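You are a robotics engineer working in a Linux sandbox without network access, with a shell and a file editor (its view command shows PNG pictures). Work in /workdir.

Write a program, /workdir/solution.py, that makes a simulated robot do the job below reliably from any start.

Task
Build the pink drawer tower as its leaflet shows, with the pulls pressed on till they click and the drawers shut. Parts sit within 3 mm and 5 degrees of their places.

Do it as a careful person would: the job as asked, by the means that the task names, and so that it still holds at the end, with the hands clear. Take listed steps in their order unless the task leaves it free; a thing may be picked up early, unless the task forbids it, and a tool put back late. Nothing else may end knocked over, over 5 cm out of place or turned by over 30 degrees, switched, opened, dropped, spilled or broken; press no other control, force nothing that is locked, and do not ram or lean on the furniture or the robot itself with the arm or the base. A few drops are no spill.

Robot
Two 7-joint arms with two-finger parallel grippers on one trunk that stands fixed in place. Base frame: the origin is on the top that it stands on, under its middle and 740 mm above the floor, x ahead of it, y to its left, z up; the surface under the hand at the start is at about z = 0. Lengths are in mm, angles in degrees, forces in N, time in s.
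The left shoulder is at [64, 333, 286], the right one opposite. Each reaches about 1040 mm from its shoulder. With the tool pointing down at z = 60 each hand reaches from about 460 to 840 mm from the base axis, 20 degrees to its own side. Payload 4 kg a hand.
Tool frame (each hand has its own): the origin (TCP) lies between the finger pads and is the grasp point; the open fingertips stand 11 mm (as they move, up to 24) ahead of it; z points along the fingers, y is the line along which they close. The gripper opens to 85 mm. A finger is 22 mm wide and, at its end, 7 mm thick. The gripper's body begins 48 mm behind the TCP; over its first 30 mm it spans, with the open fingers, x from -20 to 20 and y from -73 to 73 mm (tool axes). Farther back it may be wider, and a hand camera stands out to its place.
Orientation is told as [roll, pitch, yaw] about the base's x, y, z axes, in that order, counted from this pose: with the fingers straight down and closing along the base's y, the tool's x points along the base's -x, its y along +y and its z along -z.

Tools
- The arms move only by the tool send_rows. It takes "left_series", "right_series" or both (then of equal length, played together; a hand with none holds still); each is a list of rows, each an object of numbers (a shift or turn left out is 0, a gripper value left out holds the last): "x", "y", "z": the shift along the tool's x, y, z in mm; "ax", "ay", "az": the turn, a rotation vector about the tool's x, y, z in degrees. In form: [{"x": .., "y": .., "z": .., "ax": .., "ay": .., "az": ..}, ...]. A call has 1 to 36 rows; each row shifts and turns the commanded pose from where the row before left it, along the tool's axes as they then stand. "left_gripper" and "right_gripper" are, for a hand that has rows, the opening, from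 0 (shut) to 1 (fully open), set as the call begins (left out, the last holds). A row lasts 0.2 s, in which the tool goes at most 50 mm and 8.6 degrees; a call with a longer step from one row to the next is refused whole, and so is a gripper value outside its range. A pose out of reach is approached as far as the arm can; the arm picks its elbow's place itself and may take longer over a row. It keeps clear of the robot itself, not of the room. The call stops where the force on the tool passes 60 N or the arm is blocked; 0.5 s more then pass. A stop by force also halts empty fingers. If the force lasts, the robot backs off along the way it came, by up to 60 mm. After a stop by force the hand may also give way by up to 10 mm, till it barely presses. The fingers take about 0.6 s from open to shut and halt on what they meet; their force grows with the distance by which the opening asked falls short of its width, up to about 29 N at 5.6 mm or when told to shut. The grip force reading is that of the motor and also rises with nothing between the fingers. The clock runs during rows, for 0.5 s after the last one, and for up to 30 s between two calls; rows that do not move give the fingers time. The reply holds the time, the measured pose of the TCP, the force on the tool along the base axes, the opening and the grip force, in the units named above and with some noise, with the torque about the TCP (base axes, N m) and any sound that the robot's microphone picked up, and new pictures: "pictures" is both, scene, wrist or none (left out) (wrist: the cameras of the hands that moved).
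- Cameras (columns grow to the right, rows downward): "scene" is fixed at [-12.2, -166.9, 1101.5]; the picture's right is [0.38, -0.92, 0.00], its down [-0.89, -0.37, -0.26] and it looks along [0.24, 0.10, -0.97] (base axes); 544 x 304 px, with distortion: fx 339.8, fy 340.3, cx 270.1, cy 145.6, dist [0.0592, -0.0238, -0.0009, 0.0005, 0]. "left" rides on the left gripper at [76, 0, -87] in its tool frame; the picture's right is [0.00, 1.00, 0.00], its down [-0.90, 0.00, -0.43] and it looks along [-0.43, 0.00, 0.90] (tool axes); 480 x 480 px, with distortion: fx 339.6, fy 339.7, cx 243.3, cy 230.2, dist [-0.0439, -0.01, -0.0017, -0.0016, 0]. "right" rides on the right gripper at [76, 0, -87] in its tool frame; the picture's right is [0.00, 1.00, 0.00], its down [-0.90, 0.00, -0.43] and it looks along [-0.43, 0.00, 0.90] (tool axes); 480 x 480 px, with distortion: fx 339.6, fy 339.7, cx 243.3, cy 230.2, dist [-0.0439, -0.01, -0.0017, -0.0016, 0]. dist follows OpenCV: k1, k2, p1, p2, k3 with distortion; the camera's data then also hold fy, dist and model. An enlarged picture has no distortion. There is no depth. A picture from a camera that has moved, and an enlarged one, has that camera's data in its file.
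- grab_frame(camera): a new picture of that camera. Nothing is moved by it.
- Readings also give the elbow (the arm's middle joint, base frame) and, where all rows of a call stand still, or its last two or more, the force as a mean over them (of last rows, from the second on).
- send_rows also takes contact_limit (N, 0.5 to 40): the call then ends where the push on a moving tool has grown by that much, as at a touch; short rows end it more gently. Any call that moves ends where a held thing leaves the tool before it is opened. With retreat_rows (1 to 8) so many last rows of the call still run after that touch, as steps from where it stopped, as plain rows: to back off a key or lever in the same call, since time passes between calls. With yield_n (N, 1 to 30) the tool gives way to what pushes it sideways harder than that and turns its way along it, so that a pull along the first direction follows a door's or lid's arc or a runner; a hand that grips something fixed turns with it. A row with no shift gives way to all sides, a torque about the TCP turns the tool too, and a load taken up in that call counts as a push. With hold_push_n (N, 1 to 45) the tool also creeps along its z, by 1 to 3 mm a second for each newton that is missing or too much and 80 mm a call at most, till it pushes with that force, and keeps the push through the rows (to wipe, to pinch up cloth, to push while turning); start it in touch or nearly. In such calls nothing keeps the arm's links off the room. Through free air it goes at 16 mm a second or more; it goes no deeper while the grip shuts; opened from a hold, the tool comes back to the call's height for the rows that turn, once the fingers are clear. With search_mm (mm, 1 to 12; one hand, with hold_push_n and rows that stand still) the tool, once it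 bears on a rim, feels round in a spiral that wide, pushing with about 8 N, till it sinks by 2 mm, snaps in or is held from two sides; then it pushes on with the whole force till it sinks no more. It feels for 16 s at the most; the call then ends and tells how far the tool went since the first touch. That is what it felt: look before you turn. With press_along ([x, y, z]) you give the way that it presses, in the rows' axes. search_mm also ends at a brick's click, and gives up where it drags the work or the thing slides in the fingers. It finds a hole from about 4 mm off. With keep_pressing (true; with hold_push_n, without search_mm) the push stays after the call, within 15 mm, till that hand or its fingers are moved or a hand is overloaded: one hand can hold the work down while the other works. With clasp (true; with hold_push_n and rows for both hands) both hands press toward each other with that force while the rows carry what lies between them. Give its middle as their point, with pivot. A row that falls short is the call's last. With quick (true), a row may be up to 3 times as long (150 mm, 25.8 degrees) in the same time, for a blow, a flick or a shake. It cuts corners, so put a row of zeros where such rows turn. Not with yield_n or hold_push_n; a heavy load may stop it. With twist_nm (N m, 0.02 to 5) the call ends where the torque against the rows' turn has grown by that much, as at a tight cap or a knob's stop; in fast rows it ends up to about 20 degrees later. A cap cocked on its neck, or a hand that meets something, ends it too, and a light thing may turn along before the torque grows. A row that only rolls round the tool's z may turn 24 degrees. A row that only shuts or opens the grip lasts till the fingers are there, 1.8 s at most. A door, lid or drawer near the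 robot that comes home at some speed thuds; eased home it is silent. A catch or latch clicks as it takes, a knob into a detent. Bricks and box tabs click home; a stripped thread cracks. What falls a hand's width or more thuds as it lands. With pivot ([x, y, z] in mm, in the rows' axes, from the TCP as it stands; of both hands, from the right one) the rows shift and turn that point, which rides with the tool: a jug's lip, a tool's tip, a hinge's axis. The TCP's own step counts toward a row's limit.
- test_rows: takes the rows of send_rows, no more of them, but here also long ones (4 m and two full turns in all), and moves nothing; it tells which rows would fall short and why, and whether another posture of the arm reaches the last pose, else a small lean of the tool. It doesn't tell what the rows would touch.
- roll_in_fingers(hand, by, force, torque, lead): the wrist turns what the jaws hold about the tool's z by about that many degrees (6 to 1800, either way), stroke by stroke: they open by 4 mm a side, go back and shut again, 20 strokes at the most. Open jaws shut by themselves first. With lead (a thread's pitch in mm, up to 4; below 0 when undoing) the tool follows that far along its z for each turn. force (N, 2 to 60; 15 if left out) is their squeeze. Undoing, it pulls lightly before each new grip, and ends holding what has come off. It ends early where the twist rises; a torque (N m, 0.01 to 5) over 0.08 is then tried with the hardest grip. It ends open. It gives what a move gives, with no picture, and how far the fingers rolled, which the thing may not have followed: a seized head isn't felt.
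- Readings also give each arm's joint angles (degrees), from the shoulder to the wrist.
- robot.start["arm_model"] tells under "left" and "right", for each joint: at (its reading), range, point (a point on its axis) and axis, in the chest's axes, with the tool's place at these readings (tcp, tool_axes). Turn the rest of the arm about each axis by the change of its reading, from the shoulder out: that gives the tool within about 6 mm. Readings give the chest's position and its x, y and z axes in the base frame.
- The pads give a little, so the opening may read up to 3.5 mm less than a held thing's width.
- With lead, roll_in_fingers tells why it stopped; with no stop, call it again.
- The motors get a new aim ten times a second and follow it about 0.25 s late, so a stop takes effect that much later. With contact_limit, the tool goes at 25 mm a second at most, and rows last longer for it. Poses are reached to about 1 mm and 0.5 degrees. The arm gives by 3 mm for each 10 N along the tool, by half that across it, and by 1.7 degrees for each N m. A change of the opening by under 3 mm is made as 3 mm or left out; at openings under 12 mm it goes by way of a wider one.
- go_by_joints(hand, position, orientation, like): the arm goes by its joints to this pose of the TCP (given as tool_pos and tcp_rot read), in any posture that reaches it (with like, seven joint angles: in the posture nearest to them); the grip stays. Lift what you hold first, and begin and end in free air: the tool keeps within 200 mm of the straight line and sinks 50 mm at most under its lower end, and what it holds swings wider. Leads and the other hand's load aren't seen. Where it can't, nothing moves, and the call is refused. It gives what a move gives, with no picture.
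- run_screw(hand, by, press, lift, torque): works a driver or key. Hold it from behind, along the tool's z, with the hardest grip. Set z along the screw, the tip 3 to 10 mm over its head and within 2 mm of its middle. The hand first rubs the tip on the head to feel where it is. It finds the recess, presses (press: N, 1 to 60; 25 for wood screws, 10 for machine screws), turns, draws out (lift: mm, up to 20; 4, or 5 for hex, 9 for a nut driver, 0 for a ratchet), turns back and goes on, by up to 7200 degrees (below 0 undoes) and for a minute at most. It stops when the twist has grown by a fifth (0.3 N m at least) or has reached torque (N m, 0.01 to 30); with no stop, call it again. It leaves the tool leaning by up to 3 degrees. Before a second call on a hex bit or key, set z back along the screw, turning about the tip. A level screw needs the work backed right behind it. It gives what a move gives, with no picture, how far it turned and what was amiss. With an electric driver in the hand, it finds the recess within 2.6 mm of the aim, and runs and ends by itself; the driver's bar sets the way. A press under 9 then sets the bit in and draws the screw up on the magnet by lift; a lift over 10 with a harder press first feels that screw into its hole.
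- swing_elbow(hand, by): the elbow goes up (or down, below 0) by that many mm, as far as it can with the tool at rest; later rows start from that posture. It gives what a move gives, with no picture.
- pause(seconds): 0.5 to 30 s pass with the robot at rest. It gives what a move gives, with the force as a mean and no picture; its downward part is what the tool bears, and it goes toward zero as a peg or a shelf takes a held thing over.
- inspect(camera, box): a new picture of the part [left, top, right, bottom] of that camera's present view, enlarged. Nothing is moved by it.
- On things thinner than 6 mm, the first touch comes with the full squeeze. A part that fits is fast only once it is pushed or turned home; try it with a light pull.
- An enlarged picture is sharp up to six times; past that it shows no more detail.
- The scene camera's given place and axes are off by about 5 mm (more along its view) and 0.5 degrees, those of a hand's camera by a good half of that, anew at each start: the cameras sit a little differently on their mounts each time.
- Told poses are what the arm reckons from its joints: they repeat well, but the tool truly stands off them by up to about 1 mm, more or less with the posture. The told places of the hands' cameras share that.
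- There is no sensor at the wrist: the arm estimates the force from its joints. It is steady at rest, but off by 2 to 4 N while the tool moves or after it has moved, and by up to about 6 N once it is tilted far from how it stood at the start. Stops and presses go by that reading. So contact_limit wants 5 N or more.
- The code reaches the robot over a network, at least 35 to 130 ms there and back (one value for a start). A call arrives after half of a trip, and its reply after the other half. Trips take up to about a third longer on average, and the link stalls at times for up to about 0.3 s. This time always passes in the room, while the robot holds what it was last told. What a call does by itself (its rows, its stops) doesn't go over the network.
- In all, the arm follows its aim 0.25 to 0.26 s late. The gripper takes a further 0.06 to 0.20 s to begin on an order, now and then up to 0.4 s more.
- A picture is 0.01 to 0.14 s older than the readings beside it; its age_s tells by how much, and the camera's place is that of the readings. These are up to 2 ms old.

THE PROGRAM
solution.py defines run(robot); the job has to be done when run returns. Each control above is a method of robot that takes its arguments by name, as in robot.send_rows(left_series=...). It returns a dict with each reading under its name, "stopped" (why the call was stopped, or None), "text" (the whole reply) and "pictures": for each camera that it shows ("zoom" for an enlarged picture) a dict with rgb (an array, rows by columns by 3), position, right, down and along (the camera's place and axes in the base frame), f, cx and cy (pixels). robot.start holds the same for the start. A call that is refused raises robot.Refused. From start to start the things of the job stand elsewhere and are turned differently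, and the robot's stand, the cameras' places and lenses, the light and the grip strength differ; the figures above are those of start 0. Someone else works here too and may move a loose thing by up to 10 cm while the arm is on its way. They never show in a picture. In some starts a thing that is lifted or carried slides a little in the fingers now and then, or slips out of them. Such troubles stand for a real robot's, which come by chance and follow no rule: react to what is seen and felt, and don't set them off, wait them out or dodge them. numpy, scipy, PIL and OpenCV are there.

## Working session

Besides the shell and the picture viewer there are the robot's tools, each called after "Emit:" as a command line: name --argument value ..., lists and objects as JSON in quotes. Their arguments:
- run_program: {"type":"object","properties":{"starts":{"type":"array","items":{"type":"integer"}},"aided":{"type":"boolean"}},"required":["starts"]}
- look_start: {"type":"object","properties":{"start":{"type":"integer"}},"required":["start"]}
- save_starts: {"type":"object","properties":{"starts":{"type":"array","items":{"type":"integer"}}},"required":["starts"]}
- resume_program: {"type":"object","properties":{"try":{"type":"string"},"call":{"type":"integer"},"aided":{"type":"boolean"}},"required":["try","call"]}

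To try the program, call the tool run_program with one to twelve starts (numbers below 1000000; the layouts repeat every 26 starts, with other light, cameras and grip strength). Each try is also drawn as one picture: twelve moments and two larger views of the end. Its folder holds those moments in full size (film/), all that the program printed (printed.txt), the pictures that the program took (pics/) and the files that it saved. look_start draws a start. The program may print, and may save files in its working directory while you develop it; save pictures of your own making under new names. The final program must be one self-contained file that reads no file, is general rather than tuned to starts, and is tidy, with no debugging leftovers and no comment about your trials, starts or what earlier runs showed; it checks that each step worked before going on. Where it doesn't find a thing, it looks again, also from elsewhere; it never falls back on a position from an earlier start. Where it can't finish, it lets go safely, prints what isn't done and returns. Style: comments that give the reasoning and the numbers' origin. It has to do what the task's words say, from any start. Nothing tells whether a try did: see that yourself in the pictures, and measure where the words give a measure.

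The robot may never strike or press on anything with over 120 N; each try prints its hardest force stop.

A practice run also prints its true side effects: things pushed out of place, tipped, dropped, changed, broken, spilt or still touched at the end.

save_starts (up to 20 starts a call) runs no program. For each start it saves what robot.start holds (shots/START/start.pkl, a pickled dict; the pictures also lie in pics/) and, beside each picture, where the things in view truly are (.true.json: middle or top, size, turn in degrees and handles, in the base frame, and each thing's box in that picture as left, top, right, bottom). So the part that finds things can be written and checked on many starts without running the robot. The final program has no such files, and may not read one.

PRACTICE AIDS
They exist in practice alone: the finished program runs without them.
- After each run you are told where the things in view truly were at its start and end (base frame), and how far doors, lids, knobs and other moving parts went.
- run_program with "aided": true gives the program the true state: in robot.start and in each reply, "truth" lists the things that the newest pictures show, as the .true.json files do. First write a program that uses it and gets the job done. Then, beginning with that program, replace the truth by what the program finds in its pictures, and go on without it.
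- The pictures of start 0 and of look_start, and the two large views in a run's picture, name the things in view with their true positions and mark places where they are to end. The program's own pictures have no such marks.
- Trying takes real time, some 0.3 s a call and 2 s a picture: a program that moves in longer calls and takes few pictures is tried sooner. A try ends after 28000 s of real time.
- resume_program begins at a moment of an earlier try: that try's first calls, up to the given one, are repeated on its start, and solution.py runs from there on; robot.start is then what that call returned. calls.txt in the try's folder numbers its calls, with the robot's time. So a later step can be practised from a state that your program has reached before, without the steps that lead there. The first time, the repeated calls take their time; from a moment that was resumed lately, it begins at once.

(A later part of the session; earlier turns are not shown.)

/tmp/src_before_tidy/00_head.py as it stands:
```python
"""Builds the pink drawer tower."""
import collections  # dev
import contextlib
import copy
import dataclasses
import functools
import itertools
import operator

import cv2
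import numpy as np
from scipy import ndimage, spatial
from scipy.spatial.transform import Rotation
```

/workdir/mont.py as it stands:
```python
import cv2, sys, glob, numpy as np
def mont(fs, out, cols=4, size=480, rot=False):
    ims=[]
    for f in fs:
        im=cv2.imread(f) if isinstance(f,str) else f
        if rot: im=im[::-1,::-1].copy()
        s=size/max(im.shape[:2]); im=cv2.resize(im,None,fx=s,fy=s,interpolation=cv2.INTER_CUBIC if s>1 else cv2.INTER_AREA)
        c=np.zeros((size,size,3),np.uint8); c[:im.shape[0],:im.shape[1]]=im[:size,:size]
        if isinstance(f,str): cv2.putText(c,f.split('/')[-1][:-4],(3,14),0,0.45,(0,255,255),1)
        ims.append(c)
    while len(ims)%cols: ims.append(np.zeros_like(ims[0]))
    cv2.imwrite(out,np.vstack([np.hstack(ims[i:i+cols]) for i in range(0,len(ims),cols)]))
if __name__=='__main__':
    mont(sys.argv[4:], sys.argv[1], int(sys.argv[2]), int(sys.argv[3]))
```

```bash
cd /workdir && sed -n '/checkpoint 17 /,$p' runs/033_start172/log.txt | grep -E "PLAN|SETB|merits|NOTE|lowered" | cut -c1-200 | head -120
```

```text
[1066  1313] PLAN divider [ 490. -329.   16.] right width 3.0 cost 0.03 leans 0 0 
[1069  1320]     merits [59] moved [-1.1  0.4 -0.  -0.  -0.  -0.4]
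[1077  1334] SETBACK the divider slipped out of the fingers
[1090  1342]     NOTE stray 0.73 0.0 [ 460. -258.    6.  -89.   45.  -41.]
[1097  1356]     merits [86, 65] moved [ 0.1  2.7 -0.3  1.2  0.   0.3]
[1102  1356]     NOTE any 86 86 [ 0.01 -1.   -0.1   2.91] 0.0
[1107  1356] PLAN divider [ 470. -252.    1.] right width 25.0 cost 17.6 leans 0 0 STOP at [ 305. -195.    1.  -56.   86.  -86.]
[1112  1370]     merits [58, 71] moved [ -0.   -0.6  25.8   0.  180.    0. ]
[1112  1370] SETBACK the divider lies otherwise than planned for
[1117  1370] PLAN divider [ 471. -251.    2.] right width 25.0 cost 17.45 leans 0 0 STOP at [ 305. -195.    1.  -56.   86.  -86.]
[1119  1375]     merits [68, 54] moved [ 0.1 -0.1  0.1 -0.  -0.  -0. ]
[1137  1405]     lowered [-0.46 -0.26  0.13  0.39 -0.13  0.1 ]
[1141  1414]     merits [128, 82] moved [-0.1 -0.8 -0.6 -3.4  0.6  0.3]
[1144  1414] PLAN divider [ 316. -199.    1.] right width 69.0 cost 11.25 leans 45 45 STOP at [ 316. -200.    0.    0.    0.   60.]
[1146  1421]     merits [88, 88] moved [ -0.2  -0.1  26.6   0.  179.9  -0.2]
[1146  1421] SETBACK the divider lies otherwise than planned for
[1149  1421] PLAN divider [ 317. -200.    1.] left width 69.0 cost 17.24 leans 0 0 STOP at [ 305. -195.    1.  -56.   87.  -87.]
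[1154  1436]     merits [55, 75] moved [ -0.7  -0.3  26.1   0.  179.7  -0.2]
[1154  1436] SETBACK the divider lies otherwise than planned for
[1159  1436] PLAN divider [ 316. -200.    2.] right width 69.0 cost 11.45 leans 53 38 STOP at [ 316. -200.    0.    0.    0.   60.]
[1165  1456]     merits [50, 42] moved [-0.5  0.2 -1.  -0.  -0.   0. ]
[1169  1469] SETBACK the fingers missed the divider or have it askew
[1180  1481] PLAN divider [ 315. -199.    2.] left width 69.0 cost 11.43 leans 30 60 STOP at [468. 220.   0.   0.   0.   0.]
[1185  1493]     merits [-34, -11] moved [   3.4    0.3   29.4   -0.  -174.2   -0. ]
[1189  1501]     merits [-52, -37] moved [   2.8    0.8   17.5    0.9 -174.7    5.7]
[1192  1501]     NOTE any -37 139 [ 0.    1.   -0.06  2.24] 0.0
[1192  1501] SETBACK the divider lies otherwise than planned for
[1195  1501] PLAN divider [ 296. -191.    1.] right width 69.0 cost 10.87 leans 45 45 STOP at [468. 220.   0.   0.   0. 120.]
[1202  1519]     merits [86, 86] moved [  0.7   0.2  26.    0.  179.8   0.2]
[1202  1519] SETBACK the divider lies otherwise than planned for
[1206  1519] PLAN divider [ 297. -191.    2.] left width 69.0 cost 16.87 leans 0 0 STOP at [479. 226.   1.  81. -47. -47.]
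[1210  1533]     merits [43, 61] moved [   0.6    0.3   26.6   -0.  -179.7   -0.2]
[1210  1533] SETBACK the divider lies otherwise than planned for
[1213  1533] PLAN divider [ 295. -190.    2.] right width 69.0 cost 11.18 leans 53 38 STOP at [468. 220.   0.   0.   0. 180.]
[1218  1548]     merits [56, 44] moved [ 0.3  0.2 -0.3 -0.  -0.2 -0. ]
[1222  1559] SETBACK the fingers missed the divider or have it askew
[1232  1572] PLAN divider [ 295. -190.    2.] left width 69.0 cost 11.28 leans 30 60 STOP at [468. 220.   0.   0.   0. 180.]
[1237  1584]     merits [85, 49] moved [-0.6 -0.1 -6.3  0.1 -1.4  0. ]
[1237  1584] SETBACK the divider lies otherwise than planned for
[1240  1584] PLAN divider [ 289. -188.    2.] right width 69.0 cost 12.38 leans 45 45 STOP at [468. 220.   0.   0.   0. 120.]
[1246  1599]     merits [87, 87] moved [ 0.9 -0.5 -0.7  0.  -0.2 -0. ]
[1255  1617] SETBACK the divider slipped out of the fingers
[1265  1626]     NOTE stray 0.69 0.0 [ 392. -218.    2.   83.   -6.   -7.]
[1272  1642]     merits [77, 78] moved [   0.3   -1.6   25.7    3.9 -179.9   -1.5]
[1276  1642]     NOTE any 78 79 [ 0.03 -0.99 -0.1   3.17] 0.0
[1283  1642] PLAN divider [ 390. -231.    4.] left width 69.0 cost 7.71 leans 3 3 STOP at [466. 208.   5. -96.   5.  -8.]
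[1292  1669]     merits [46, 38] moved [ 0.9  0.5 -0.7 -0.   0.1  0. ]
[1297  1679] SETBACK the fingers missed the divider or have it askew
[1306  1680] PLAN divider [ 391. -232.    3.] right width 69.0 cost 7.9 leans 3 3 STOP at [466. 208.   5. -96.   5.  -8.]
[1315  1706]     merits [-6, -13] moved [ 7.7 -0.  -1.7 -0.   0.6  0.1]
[1320  1714]     merits [-11, -18] moved [ 7.9  0.3 -1.6 -0.5  0.2  1.7]
[1322  1714]     NOTE any -11 4 [  0.99  -0.01  -0.11 177.91] 0.0
[1322  1714] SETBACK a divider is not where it was
[1332  1726]     NOTE stray 0.72 0.0 [ 430. -226.    2.  -10. -123.  124.]
[1338  1741]     merits [87, 82] moved [-0.5  1.   0.4 -0.7 -0.  -0.1]
[1342  1741]     NOTE any 87 88 [ 0.02  1.   -0.01  1.45] 0.0
[1347  1741] PLAN divider [ 428. -239.    1.] right width 69.0 cost 14.08 leans 30 60 STOP at [468. 220.   0.   0.   0. 180.]
[1354  1758]     merits [76, 67] moved [ 0.3  0.5  1.3  0.1 -0.5 -0. ]
[1365  1779] SETBACK the divider slipped out of the fingers
```

```bash
cd /workdir && ls runs/033_start174 | grep -E "f11[0-9]"; sed -n '/checkpoint 16 /,$p' runs/033_start174/log.txt | head -60 | cut -c1-220; python3 mont.py tmp/m.png 3 640 runs/033_start174/f112*.jpg runs/033_start174/f114*.jpg runs/033_start174/f115*.jpg
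```

```text
f110_see_pull0.jpg
f110_see_pull1.jpg
f112_see_pull0.jpg
f112_see_pull1.jpg
f113_any_pull0.jpg
f113_any_pull1.jpg
f114_see_pull0.jpg
f114_see_pull1.jpg
f115_see_pull0.jpg
f115_see_pull1.jpg
f116_see_pull0.jpg
f116_see_pull1.jpg
f117_see_pull0.jpg
f117_see_pull1.jpg
f118_see_pull0.jpg
f118_see_pull1.jpg
f119_see_pull0.jpg
f119_see_pull1.jpg
[ 830  1055] === checkpoint 16 at call 555
[ 831  1055] PLAN pull [ 561. -118.    7.] right width 26.0 cost 2.87 leans 8 22 
[ 831  1055]     lookout [-102.  -14.   70.] 2.08
[ 833  1061]    . send_ l 15  [245.4, 106.9, 418.9] [-0.1, 0.3, -140.0] lag [-0.9 -0.9 -1.1] F [-0.5, -1.0, -0.9] w 14.0 q [94, -5, 39, 90, 4, 94, -95]  
[ 834  1066]    . send_ r 19  [470.2, -138.4, 99.9] [-0.6, -8.5, 137.5] lag [ 1.4  2.9 -1.7] F [-1.4, -0.3, 0.6] w 14.0 q [31, 36, 17, 99, -22, 52, -44]  
[ 837  1066]   fit f109 see_pull match 0.51 seen 118 doubt [0.14 0.28 0.52 0.2  0.2  0.94]
[ 837  1066]     merits [30, -16, -7, -15, -7, -8, -7, -12] moved [ 0.7  1.  -0.3  0.   0.1  0.1]
[ 838  1069]    . send_ r 5  [571.8, -123.5, 155.4] [-0.6, -8.4, 137.5] lag [ 1.   2.7 -1.2] F [-1.3, -1.3, 0.6] w 14.0 q [27, 43, 18, 73, -20, 71, -48]  
[ 838  1070]    . send_ r 2 {'right_gripper': 0.42} [571.8, -123.6, 155.4] [-0.6, -8.4, 137.5] lag [ 1.   2.6 -1.2] F [-1.6, -0.7, 0.6] w 35.9 q [27, 43, 18, 73, -20, 71, -48]  
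[ 838  1072]    . send_ r 2  [571.1, -125.5, 156.4] [0.0, -8.0, 137.4] lag [ 1.   2.7 -1.3] F [-2.1, -0.3, 0.1] w 35.9 q [27, 43, 18, 73, -20, 71, -49]  
[ 839  1073]    . send_ r 2  [571.1, -125.6, 156.8] [0.0, -8.0, 136.9] lag [ 1.2  3.1 -1. ] F [-0.5, -0.6, 0.4] w 35.9 q [27, 43, 18, 73, -20, 71, -49]  
[ 839  1074]    . send_ r 2  [570.4, -126.2, 156.8] [-0.1, -8.0, 136.9] lag [ 0.7  3.  -0.9] F [-2.0, -1.0, -0.5] w 35.9 q [27, 43, 18, 73, -20, 71, -49]  
[ 841  1079]    . send_ r 4 {'contact_limit': 8.0} [571.5, -126.6, 32.4] [0.0, -8.0, 136.9] lag [ 1.6  4.2 -0.6] F [-1.6, -0.1, 1.1] w 35.9 q [26, 52, 15, 79, -23, 56, -45]  
[ 841  1080]    . send_ r 2  [570.6, -125.6, 32.2] [0.0, -7.9, 136.9] lag [ 1.2  4.8 -0.4] F [-1.7, -0.6, 0.3] w 35.9 q [26, 52, 15, 79, -23, 56, -45]  
[ 842  1082]    . send_ r 4 {'right_gripper': 0.0} [570.6, -125.6, 32.2] [0.0, -7.9, 137.4] lag [ 1.2  4.8 -0.4] F [-1.0, -0.5, 0.3] w 25.9 q [26, 52, 15, 79, -23, 56, -45]  
[ 843  1083]    . send_ r 4  [571.0, -126.2, 47.9] [-0.1, -7.9, 137.4] lag [ 1.6  4.2 -0.7] F [-2.1, -0.1, -0.2] w 25.9 q [26, 51, 16, 79, -22, 58, -45]  
[ 843  1085]    . send_ r 6  [570.1, -128.7, 181.8] [0.0, -7.9, 137.4] lag [ 0.7  1.7 -0.2] F [-2.2, -0.3, -1.7] w 25.9 q [27, 41, 18, 71, -19, 74, -50]  
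[ 844  1085]     lookout [42. -1. 34.] 0.71
[ 847  1090]    . send_ l 23  [388.4, 518.9, 420.8] [0.2, 0.1, -60.2] lag [-0.6 -1.1  0.8] F [-1.1, -0.8, 0.8] w 14.0 q [24, 16, 76, 78, -16, 98, -71]  
[ 851  1098]    . send_ r 36  [352.8, 4.9, 200.9] [-15.6, 4.4, -94.6] lag [0.5 0.9 1.3] F [-1.8, 0.2, -0.8] w 25.9 q [29, 31, -15, 89, -7, 69, 46]  
[ 852  1100]    . send_ r 6  [323.7, 42.9, 201.0] [-14.4, 11.0, -67.8] lag [0.  0.8 1.4] F [-0.6, 0.5, -0.1] w 25.9 q [30, 34, -23, 86, -4, 70, 65]  
[ 853  1102]    . go_by r 0  [324.0, 42.5, 199.0] [-14.7, 10.3, -68.0] lag [ 0.3  0.4 -0.6] F [-0.3, 1.2, -0.7] w 25.9 q [45, 32, 1, 86, -16, 73, 75]  
[ 854  1104]    . send_ r 24  [297.1, 70.0, 200.1] [-11.3, 16.0, -46.5] lag [  -0.3 -199.2   30.5] F [-1.0, 0.9, -0.5] w 0.0 q [46, 34, -4, 84, -15, 73, 91] {'heard': 'thud', 'stopped in row 5 (right hand)': 'the held th
[ 854  1104]    TEXT heard: thud
[ 854  1104] SETBACK the pull slipped out of the fingers
[ 855  1105]    . send_ r 4  [291.2, 66.1, 282.1] [-0.2, 1.9, -40.1] lag [ 0.6 -0.4  0.6] F [-1.8, -0.3, 0.3] w 0.0 q [56, 22, -3, 84, -1, 74, 81]  
[ 858  1111]    . send_ r 21  [297.9, 67.4, 281.9] [0.0, 1.8, -160.0] lag [-0.  -0.1  0.4] F [-0.7, -0.2, -0.2] w 0.0 q [75, 22, 23, 85, -8, 73, -32]  
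[ 865  1111]     NOTE stray 0.36 0.03 [324. 107.  48. -77. -41.  62.]
[ 868  1118]    . send_ r 7  [299.1, 101.8, 134.1] [0.1, -8.1, -159.9] lag [-0.1  0.5  0.2] F [-0.8, 0.0, -0.8] w 0.0 q [68, 39, 17, 85, -17, 65, -26]  
[ 870  1124]    . send_ r 21  [341.9, 90.2, 134.1] [0.0, -7.9, -40.0] lag [-0.7 -0.1  0.2] F [-0.4, -0.6, 0.3] w 0.0 q [56, 38, -8, 88, 15, 58, 70]  
[ 876  1124]   fit f110 see_pull match 0.36 seen 138 doubt [0.33 0.26 0.55 2.66 2.37 1.53]
[ 876  1124]     merits [14, 6, 8, 7, 7, 0, 12, 11] moved [ 0.1  0.3 -0.3 -2.1  1.3  4.8]
[ 879  1124]   fit f111 any_pull match 0.00 seen 0 doubt 0.0
[ 879  1124]     NOTE any 14 0 [  0.97   0.17  -0.15 193.26] 0.0
[ 882  1133]    . send_ r 11  [305.7, 2.2, 282.2] [0.0, 1.8, -39.8] lag [-0.4  0.6  0.7] F [-0.8, -0.6, -0.1] w 0.0 q [43, 16, -12, 92, 2, 72, 85]  
[ 885  1138]    . send_ r 22  [313.1, 172.4, 281.4] [-0.1, 1.7, -159.9] lag [-0.2 -0.2 -0.1] F [-2.4, 0.3, -0.9] w 0.0 q [70, 35, 13, 62, -7, 82, -39]  
[ 887  1143]    . send_ r 21  [136.1, 2.3, 282.2] [0.0, 1.9, -40.2] lag [0.  0.7 0.7] F [-1.1, -0.6, -0.5] w 0.0 q [62, 6, -15, 105, 0, 68, 63]  
[ 890  1145]    . send_ l 1  [389.1, 519.6, 419.9] [0.1, 0.1, -60.2] lag [ 0.1 -0.4 -0.1] F [-1.1, -0.5, 1.5] w 14.0 q [24, 17, 76, 78, -16, 98, -71]  
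[ 891  1150]    . send_ r 22  [143.3, 173.0, 282.3] [-0.1, 1.9, -160.1] lag [-0.   0.4  0.8] F [-1.2, -0.5, -0.1] w 0.0 q [85, 28, 6, 74, -1, 77, -60]  
[ 901  1150]     NOTE stray 0.58 0.0 [120. 362.   6. -15. -30. -41.]
[ 904  1158]    . send_ l 6  [245.9, 552.1, 420.5] [0.0, -0.2, -39.8] lag [-0.4 -0.1  0.5] F [0.8, -0.7, 0.1] w 14.0 q [33, -15, 64, 90, 14, 96, -109]  
[ 906  1165]    . send_ r 30  [164.3, 270.7, 141.5] [-0.4, 32.0, -60.2] lag [-0.9 -0.3  0.3] F [-3.3, -0.5, 1.5] w 0.0 q [53, 41, -24, 93, -19, 29, 66]  
[ 908  1167]    . send_ l 4  [304.7, 620.8, 420.0] [-0.4, -0.1, -39.9] lag [ 0.5 -0.3 -0. ] F [0.2, 0.1, 0.9] w 14.0 q [75, -19, 104, 77, 18, 98, -108]  
[ 909  1168]    . go_by r 0  [165.0, 271.3, 141.3] [-0.4, 32.0, -60.2] lag [-0.2  0.3  0.1] F [-3.3, -0.1, 0.0] w 0.0 q [56, 41, -19, 93, -25, 30, 72]  
[ 911  1176]    . send_ r 36  [142.0, 231.8, 168.5] [0.0, -19.5, 160.2] lag [ 0.7 -0.7 -0.6] F [-1.4, -0.5, -0.5] w 0.0 q [80, 41, 16, 76, -33, 68, -73]  
[ 912  1177]    . send_ r 6  [151.6, 296.4, 167.9] [0.0, -19.5, 160.2] lag [ -6.1 -49.2  -1.2] F [-1.4, -0.6, -0.2] w 0.0 q [79, 50, 16, 59, -33, 76, -79]  
[ 912  1177]    TEXT right hand out of reach, approached as far as the arm can: row 3 (row 3: the arm would meet the other arm; short by 3.0 mm and 0.0 degrees)
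[ 912  1178]    . send_ r 4  [150.9, 297.1, 168.8] [-0.2, -19.6, 160.2] lag [ -6.8 -48.5  -0.3] F [-1.4, -0.9, 0.5] w 0.0 q [79, 50, 16, 59, -33, 75, -79]  
[ 915  1184]    . go_by l 0  [304.2, 621.4, 420.1] [0.1, 0.1, -40.1] lag [0.  0.3 0.1] F [0.0, -0.3, 0.7] w 14.0 q [-48, 9, 3, 76, 0, 95, -89]  
[ 916  1186]    . send_ l 6  [389.3, 519.3, 419.7] [-0.1, 0.1, -60.0] lag [ 0.3 -0.7 -0.3] F [0.6, -1.1, -0.7] w 14.0 q [-34, 9, -6, 76, 1, 95, -91]  
[ 918  1192]    . send_ r 27  [162.3, 160.6, 147.3] [-21.0, 20.4, -67.2] lag [-0.5 -0.1 -0.5] F [-1.1, 0.5, -1.4] w 0.0 q [49, 40, -20, 91, -19, 56, 64]  
[ 918  1194]    . go_by r 0  [162.3, 160.7, 147.7] [-21.0, 20.1, -66.9] lag [-0.5  0.  -0.1] F [-2.1, -0.7, -1.0] w 0.0 q [59, 38, -3, 91, -31, 60, 73]  
[ 920  1198]    . send_ r 15  [210.0, 322.8, 141.3] [-0.1, 32.0, -20.3] lag [-0.3 -0.2  0.1] F [-1.4, -0.4, -1.1] w 0.0 q [59, 62, -12, 45, -22, 78, 100]  
[ 927  1198]   fit f112 see_pull match 0.47 seen 100 doubt [0.52 0.44 1.95 6.95 6.5  2.03]
[ 927  1198]     merits [11, -2, 14, -4, 20, 17, 7, -5] moved [  -6.2   -9.3    2.2  -94.6   15.1 -137.2]
[ 934  1198]   fit f113 any_pull match 0.48 seen 100 doubt [0.39 0.39 1.67 4.49 6.04 2.16]
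[ 934  1198]     NOTE any 20 23 [ 0.61 -0.13  0.78  4.72] 0.0
[ 947  1210]    . send_ r 1  [205.4, 326.9, 144.0] [-0.1, 31.9, -20.3] lag [-0.  -0.4  0.3] F [-2.7, 0.1, -1.1] w 0.0 q [60, 62, -12, 44, -22, 78, 99]  
[ 948  1212]    . send_ r 3  [188.1, 297.1, 144.0] [-0.3, 32.3, -40.3] lag [ 0.7 -0.2  0.3] F [-2.3, -0.6, -0.5] w 0.0 q [58, 48, -10, 73, -30, 54, 92]  
[ 952  1212]   fit f114 see_pull match 0.60 seen 101 doubt [0.57 0.55 2.49 4.6  6.98 2.14]
```

View /workdir/tmp/m.png

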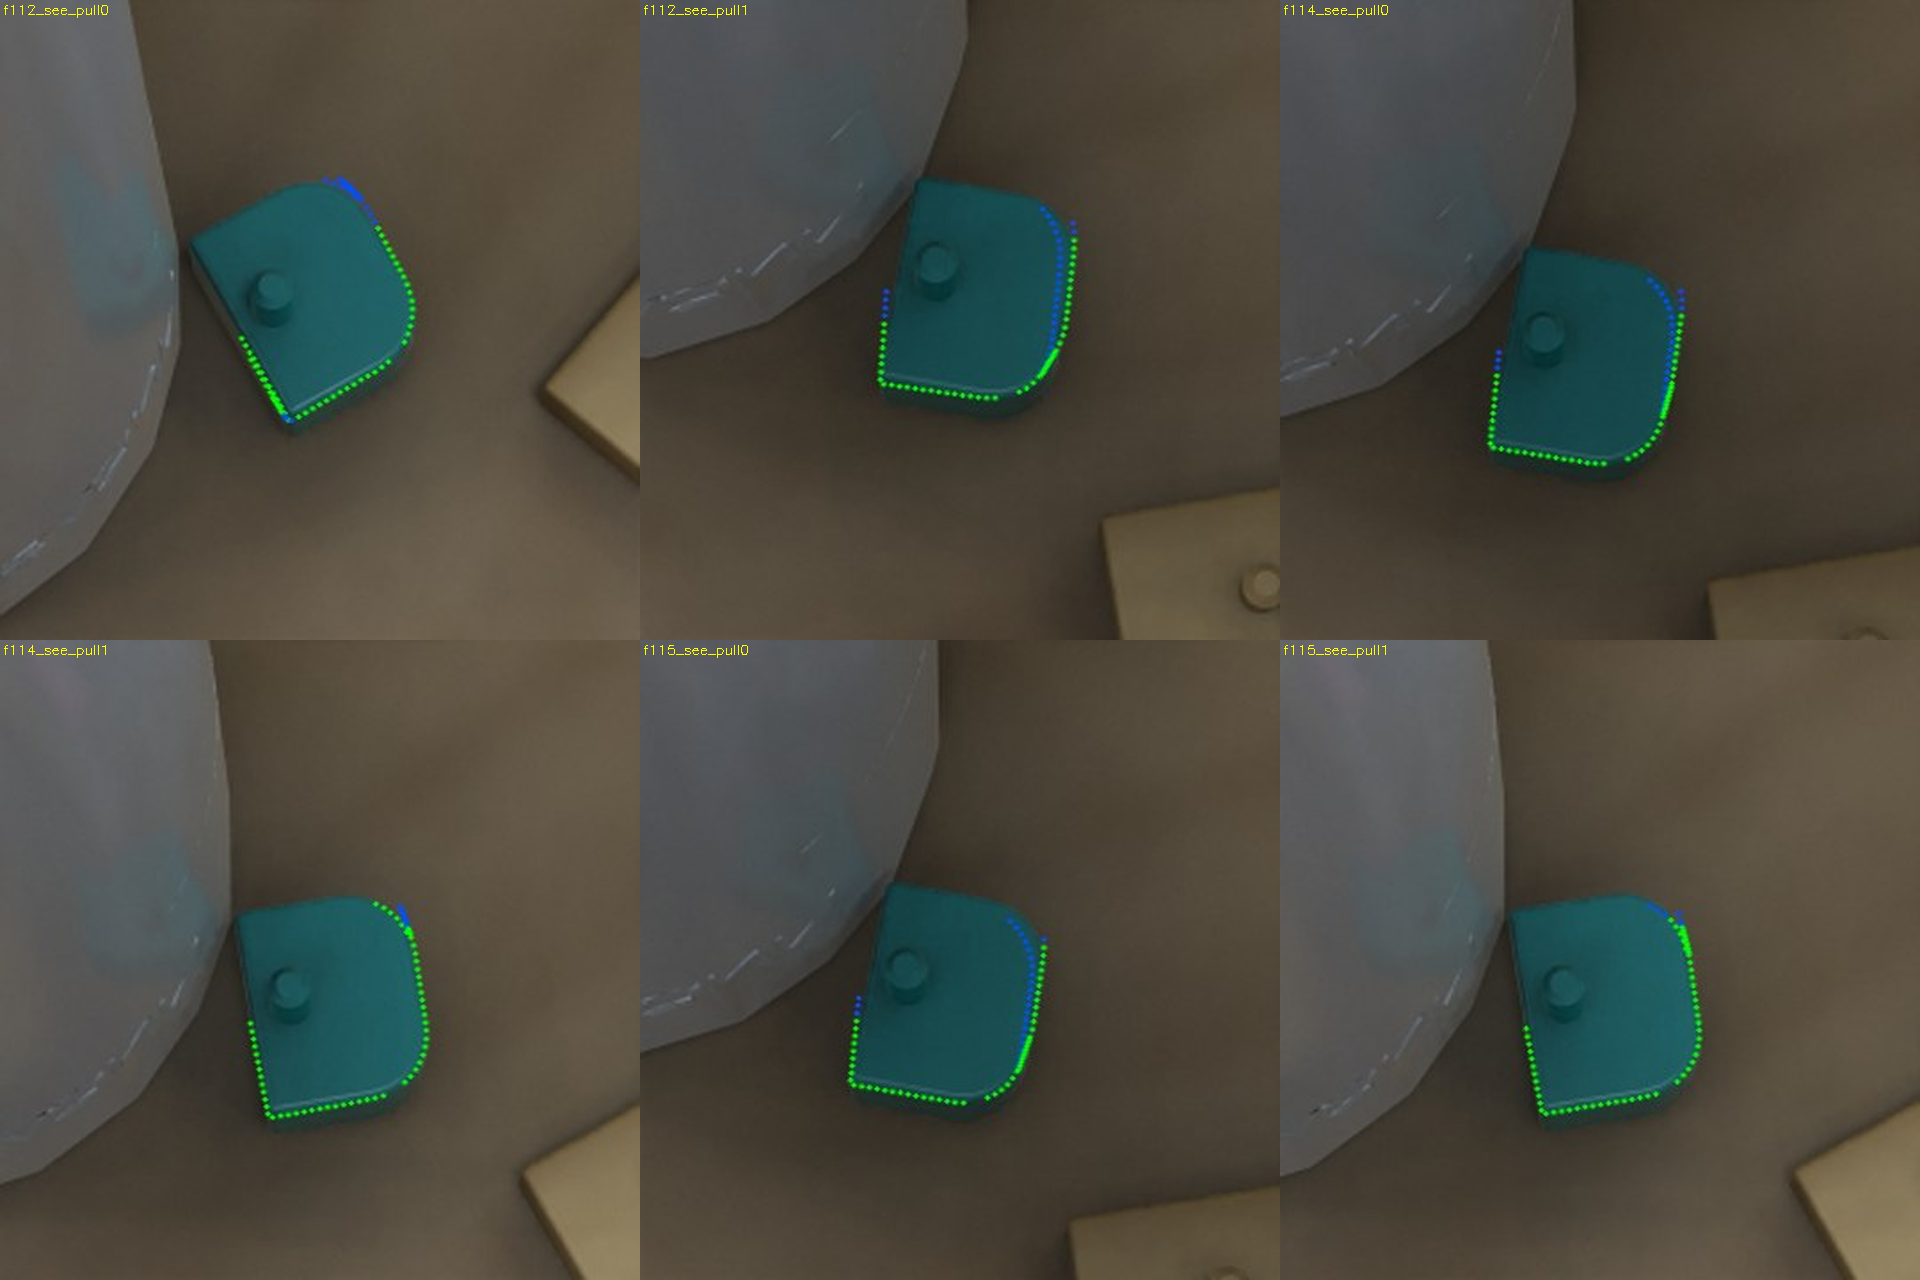

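```bash
cd /workdir && wc -l src/* && ls runs 2>/dev/null | tail -5; ls
```

```text
    22 src/00_head.py
    94 src/10_frames.py
   228 src/20_shapes.py
   380 src/30_vision.py
   328 src/40_robot.py
   208 src/45_find.py
   182 src/50_world.py
   114 src/52_hunt.py
   210 src/55_grips.py
   173 src/60_travel.py
   128 src/65_survey.py
   326 src/66_track.py
   154 src/70_hands.py
   247 src/80_job.py
   119 src/90_dev.py
  2913 total
033_start169
033_start170
033_start172
033_start174
033_start175
build.sh
data.py
dev.py
e1.py
e2.py
e3.py
e4.py
e5.py
e6.py
e7.py
e8.py
ed.py
explib.py
f001_tower0.jpg
lg
log.txt
mont.py
ov
pics
pk.py
runs
shots
sm
solution.py
src
st.py
start0
t1.py
t10.py
t11.py
t12.py
t13.py
t14.py
t15.py
t16.py
t17.py
t18.py
t19.py
t2.py
t20.py
t21.py
t22.py
t23.py
t24.py
t25.py
t26.py
t27.py
t28.py
t29.py
t3.py
t30.py
t31.py
t32.py
t33.py
t34.py
t35.py
t36.py
t37.py
t38.py
t39.py
t4.py
t40.py
t41.py
t42.py
t43.py
t44.py
t45.py
t5.py
t6.py
t7.py
t8.py
t9.py
tmp
```

```bash
cd /workdir && cat src/00_head.py src/10_frames.py src/20_shapes.py
```

```text
"""Builds the pink drawer tower as its leaflet shows: on the base three storeys, each of two walls, a drawer with its pull
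and its divider, and a shelf (the third gets the top instead), and then the cup in the top's well.

The parts' sizes are known, so each is found by fitting its edges to the pictures of the hands' cameras (`Fit`, `Scout`).
A grip is chosen that has room both where the part lies and where it goes; failing that, the part is laid down on the way
and taken anew (`plan_move`). The held part and its seat are measured from one place, the part is lowered till it touches,
and a last look tells whether it sits (`Watch`, `Hands`). What goes amiss raises a `Setback`; the `Job` then finds again
what has been dropped or moved and goes on from the first step that is still open.
"""
import collections  # dev
import contextlib
import copy
import dataclasses
import functools
import itertools
import operator

import cv2
import numpy as np
from scipy import ndimage, spatial
from scipy.spatial.transform import Rotation


# ------------------------------------------------------------------ frames
# Poses are 4 x 4 matrices in the base frame; lengths in mm, angles in degrees.

X, Y, Z = np.eye(3)
DOWN = np.diag([-1.0, 1.0, -1.0, 1.0])  # the tool at roll = pitch = yaw = 0


def shift(x=0.0, y=0.0, z=0.0):
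    T = np.eye(4)
    T[:3, 3] = x, y, z
    return T


def turn(axis, degrees=1.0):
    T = np.eye(4)
    T[:3, :3] = Rotation.from_rotvec(np.asarray(axis, float) * degrees, degrees=True).as_matrix()
    return T


def flat(x, y, z=0.0, yaw=0.0):
    """The pose of something that stands level."""
    return shift(x, y, z) @ turn(Z, yaw)


def inv(T):
    out = np.eye(4)
    out[:3, :3] = T[:3, :3].T
    out[:3, 3] = -T[:3, :3].T @ T[:3, 3]
    return out


def apply(T, points):
    return np.asarray(points, float) @ T[:3, :3].T + T[:3, 3]


def rotvec(T):
    return Rotation.from_matrix(T[:3, :3]).as_rotvec(degrees=True)


def nudge(six):
    """A small motion from a shift and a rotation vector."""
    return shift(*six[:3]) @ turn(six[3:])


def six_of(T):
    return np.r_[T[:3, 3], rotvec(T)]


def tidy(T):
    """The same pose without the rounding errors of a long product."""
    return nudge(six_of(T))


def yaw_of(T):
    return np.degrees(np.arctan2(T[1, 0] - T[0, 1], T[0, 0] + T[1, 1]))


def wrap(degrees, period=360.0):
    return (degrees + period / 2) % period - period / 2


def norm(v):
    return np.sqrt(dot(v, v))


def unit(v):
    v = np.asarray(v, float)
    return v / np.maximum(norm(v), 1e-9)[..., None]


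def dot(a, b):
    return np.einsum('...k,...k->...', a, b)


def skin(boxes, spacing):
    """Points on the faces of boxes."""
    out = []
    for low, high in boxes:
        ticks = [np.linspace(a, b, int(np.ceil((b - a) / spacing)) + 1) for a, b in zip(low, high)]
        grid = np.stack(np.meshgrid(*ticks), -1).reshape(-1, 3)
        out.append(grid[((grid == low) | (grid == high)).any(1)])
    return np.vstack(out)


def box_distance(points, boxes):
    """From each point to the nearest of the boxes; below zero inside."""
    out = abs(points[:, None] - boxes.mean(1)) - (boxes[:, 1] - boxes[:, 0]) / 2
    return (norm(np.maximum(out, 0)) + np.minimum(out.max(-1), 0)).min(1)


def corners(boxes):
    """The eight corners of a box, or of each of many."""
    return np.where(np.array(list(itertools.product((0, 1), repeat=3)), bool), boxes[..., 1:, :], boxes[..., :1, :])


# ------------------------------------------------------------------ the kit
# Each part has its origin under its middle, x across the tower and y towards its back.
# The sizes were measured on enlarged pictures of the parts.

PEG_X, PEG_Y = 45.0, 50.0  # where the pegs and holes of the plates are
CORNERS = [(sx * PEG_X, sy * PEG_Y) for sx in (-1, 1) for sy in (-1, 1)]


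def circle(x, y, r, n=24):
    a = np.arange(n) * 2 * np.pi / n
    return np.c_[x + r * np.cos(a), y + r * np.sin(a)]


def oblong(x0, x1, y0, y1, radii=(0, 0, 0, 0)):
    """Counter-clockwise outline from the corner (x1, y1) on, each corner with its own radius."""
    out = []
    for k, ((sx, sy), r) in enumerate(zip(((1, 1), (-1, 1), (-1, -1), (1, -1)), np.broadcast_to(radii, 4))):
        a = np.radians(90 * k + np.linspace(0, 90, 7 if r else 1))
        out.append(np.c_[(x1 if sx > 0 else x0) - sx * r + r * np.cos(a), (y1 if sy > 0 else y0) - sy * r + r * np.sin(a)])
    return np.vstack(out)


class Shape:
    """A part as points on its edges, which are looked for in pictures, and as boxes,
    which hide edges and which the gripper has to clear."""

    def __init__(self, colour, spacing=2.5):
        self.colour, self.spacing = colour, spacing
        self.boxes, self.core = np.zeros((0, 2, 3)), None  # the core is the middle of its main body
        self.edges = np.zeros((0, 15))  # point, tangent, the two faces' normals, bevel, smooth, length

    def bounds(self):
        return np.array([self.boxes[:, 0].min(0), self.boxes[:, 1].max(0)])

    def hull(self):
        """The outermost points in 150 directions; their mean is the point that shows in the middle of every outline."""
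        directions = unit(np.random.default_rng(0).normal(size=(75, 3)))
        return self.edges[(self.edges[:, :3] @ np.r_[directions, -directions].T).argmax(0), :3]

    @property
    def middle(self):
        return self.bounds.mean(0)

    @property
    def radius(self):
        return norm(self.bounds[1] - self.bounds[0]) / 2

    def box(self, x0, x1, y0, y1, z0, z1):
        self.boxes = np.r_[self.boxes, [np.sort([[x0, y0, z0], [x1, y1, z1]], axis=0)]]

    def edge(self, a, b, n1, n2, bevel=0.0, smooth=False):
        a, b = np.asarray(a, float), np.asarray(b, float)
        n = max(1, int(round(norm(b - a) / self.spacing)))
        points = a + (np.arange(n)[:, None] + 0.5) / n * (b - a)
        rest = np.r_[unit(b - a), unit(n1), unit(n2), bevel, smooth, norm(b - a) / n]
        self.edges = np.r_[self.edges, np.c_[points, np.tile(rest, (n, 1))]]

    @staticmethod
    def _sides(outline, hollow):
        ends = np.roll(outline, -1, axis=0)
        normals = unit(np.c_[ends[:, 1] - outline[:, 1], outline[:, 0] - ends[:, 0], np.zeros(len(ends))])
        return ends, -normals if hollow else normals

    def rim(self, outline, z, bevel=0.0, hollow=False, slopes=(90, 0)):
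        """A level edge between two faces whose normals rise by `slopes` degrees."""
        ends, normals = self._sides(outline, hollow)
        for a, b, n in zip(outline, ends, normals):
            n1, n2 = (n * np.cos(s) + Z * np.sin(s) for s in np.radians(slopes))
            self.edge((*a, z), (*b, z), n1, n2, bevel)

    def flanks(self, outline, z0, z1, bevel=0.0):
        """Upright edges; those of a round flank show only as its outline."""
        _, normals = self._sides(outline, False)
        for a, n1, n2 in zip(outline, np.roll(normals, 1, axis=0), normals):
            smooth = n1 @ n2 > 0.7
            self.edge((*a, z0), (*a, z1), n1, n2, 0.0 if smooth else bevel, smooth)

    def prism(self, outline, z0, z1, bevel=0.0, foot=True):
        if not len(self.edges):
            self.core = np.r_[(outline.min(0) + outline.max(0)) / 2, (z0 + z1) / 2]
        self.rim(outline, z1, bevel)
        self.flanks(outline, z0, z1, bevel)
        if foot:
            self.rim(outline, z0, bevel, slopes=(-90, 0))

    def slab(self, x0, x1, y0, y1, z0, z1, r):
        """Boxes that fill an oblong with round corners."""
        self.box(x0 + r, x1 - r, y0, y1, z0, z1)
        self.box(x0, x1, y0 + r, y1 - r, z0, z1)

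    def peg(self, x, y, z0, z1):
        """A peg 6 mm thick with a chamfered end."""
        self.rim(circle(x, y, 2, 10), z1, slopes=(90, 45))
        self.rim(circle(x, y, 3, 12), z1 - 1.5, slopes=(45, 0))
        self.flanks(circle(x, y, 3), z0, z1 - 1.5)
        self.box(x - 2.4, x + 2.4, y - 2.4, y + 2.4, z0, z1 - 0.5)

    def hole(self, x, y, z, r=3.3):
        self.rim(circle(x, y, r, 14), z - 1, hollow=True, slopes=(45, 0))
        self.rim(circle(x, y, r + 1, 14), z, hollow=True, slopes=(90, 45))

    def stop(self, z):
        """The ledge at a plate's back, against which a drawer shuts."""
        self.prism(oblong(-35.8, 35.8, 53, 56), z, z + 9, 0.3, foot=False)
        self.box(-35.8, 35.8, 53, 56, z, z + 9)


def make_plate(thickness):
    s = Shape('pink')
    s.prism(oblong(-51, 51, -56, 56, 4), 0, thickness, 0.5)
    return s


def make_base():
    s = make_plate(9)
    s.slab(-51, 51, -56, 56, 0, 9, 3)
    s.stop(9)
    for x, y in CORNERS:
        s.peg(x, y, 9, 16)
    return s


def make_shelf():
    s, (side, front, back) = make_plate(8), (24.5, -36.5, 32.5)  # its window
    s.rim(oblong(-side, side, front, back), 8, hollow=True)
    s.rim(oblong(-side, side, front, back), 0, hollow=True, slopes=(-90, 0))
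    for k in (-1, 1):
        s.box(k * side, k * 51, -53, 53, 0, 8)
    s.box(-48, 48, -56, front, 0, 8)
    s.box(-48, 48, back, 56, 0, 8)
    s.stop(8)
    for x, y in CORNERS:
        s.hole(x, y, 8)
    return s


def make_top():
    s, (side, front, back), (well, r) = make_plate(16), (32.7, -44, -12), (22, 22.1)  # its tray, and its well for the cup
    s.rim(oblong(-side, side, front, back), 16, hollow=True)
    s.rim(circle(0, well, r, 48), 16, hollow=True)
    s.slab(-51, 51, -56, 56, 0, 5, 3)
    for y0, y1 in ((-56, front), (back, well - r), (well + r, 56)):
        s.box(-48, 48, y0, y1, 0, 16)
    for k in (-1, 1):
        s.box(k * side, k * 51, -53, 53, 0, 16)
        s.box(k * r, k * side, back, 53, 0, 16)
    for x, y in CORNERS:
        s.hole(x, y, 16)
    return s


def make_wall():
    s = Shape('pink')
    s.prism(oblong(-6, 6, -56, 56), 0, 34, 0.5)
    s.box(-6, 6, -56, 56, 0, 34)
    for k in (-1, 1):
        s.peg(0, k * PEG_Y, 34, 49)
        s.edge((-6, k * 44, 34), (6, k * 44, 34), Z, Z + 0.1 * Y)  # the seam of the post under the peg
    return s


def make_drawer():
    s, x, y, thick = Shape('white'), 38, 54, 2.8
    s.prism(oblong(-x, x, -y, y, 3.6), 0, 30, 0.85)
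    s.rim(oblong(thick - x, x - thick, thick - y, y - thick, 3.6 - thick), 30, 0.3, hollow=True)
    s.slab(-x, x, -y, y, 0, 4, 2)
    for k in (-1, 1):
        s.box(k * x, k * (x - thick), 2 - y, y - 2, 0, 30)
        s.box(2 - x, x - 2, k * y, k * (y - thick), 0, 30)
    s.prism(oblong(-9, 9, -65, 1 - y), 0, 14, 0.5)  # the lug for the pull
    s.box(-9, 9, -65, -y, 0, 14)
    s.hole(0, -60, 14, 2.6)
    return s


def make_divider():
    s = Shape('yellow')
    s.prism(oblong(-34.5, 34.5, -1.3, 1.3), 0.7, 25, 0.2)
    s.box(-34.5, 34.5, -1.3, 1.3, 0, 25)
    return s


def make_pull():
    """The origin is where the stem leaves the underside."""
    s, x, front, back, height, r = Shape('teal', 1.0), 13, -15.5, 5.5, 10.5, 8.1
    s.prism(oblong(-x, x, front, back, (0, 0, r, r)), 0, height, 0.75)
    s.box(-x, x, front + r / 2, back, 0, height)
    s.box(r / 2 - x, x - r / 2, front + 0.6, back, 0, height)
    s.flanks(circle(0, 0, 2.5), -7.8, 0)
    s.rim(circle(0, 0, 2.5, 12), -8, 0.5, slopes=(-90, 0))
    s.box(-1.7, 1.7, -1.7, 1.7, -8.5, 0)
    return s


def make_cup():
    s, r, height = Shape('teal'), 20.9, 48
    s.prism(circle(0, 0, r, 48), 0, height, 0.5)
    s.rim(circle(0, 0, r - 2.2, 48), height, 0.5, hollow=True)
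    for a in np.radians((20, 45, 70)):
        s.box(-r * np.cos(a), r * np.cos(a), -r * np.sin(a), r * np.sin(a), 0, height - 1)
    return s


def make_board():
    """The dividers' wooden board; the origin lies under the middle one of its three slots."""
    s = Shape('board')
    s.prism(oblong(-40, 100, -66, 66, 4), 0, 12, 0.5)
    s.box(-40, 100, -66, 66, 0, 12)
    return s


def make_rack():
    """The stretch of the wooden peg board on which one wall stands."""
    s = Shape('board')
    s.prism(oblong(-25, 25, -63, 63), 0, 8)
    s.box(-25, 25, -63, 63, 0, 8)
    for k in (-1, 1):
        s.peg(0, k * PEG_Y, 8, 15.5)
    return s


SHAPES = dict(board=make_board(), rack=make_rack(), base=make_base(), wall=make_wall(), drawer=make_drawer(), pull=make_pull(),
              divider=make_divider(), shelf=make_shelf(), top=make_top(), cup=make_cup())
```

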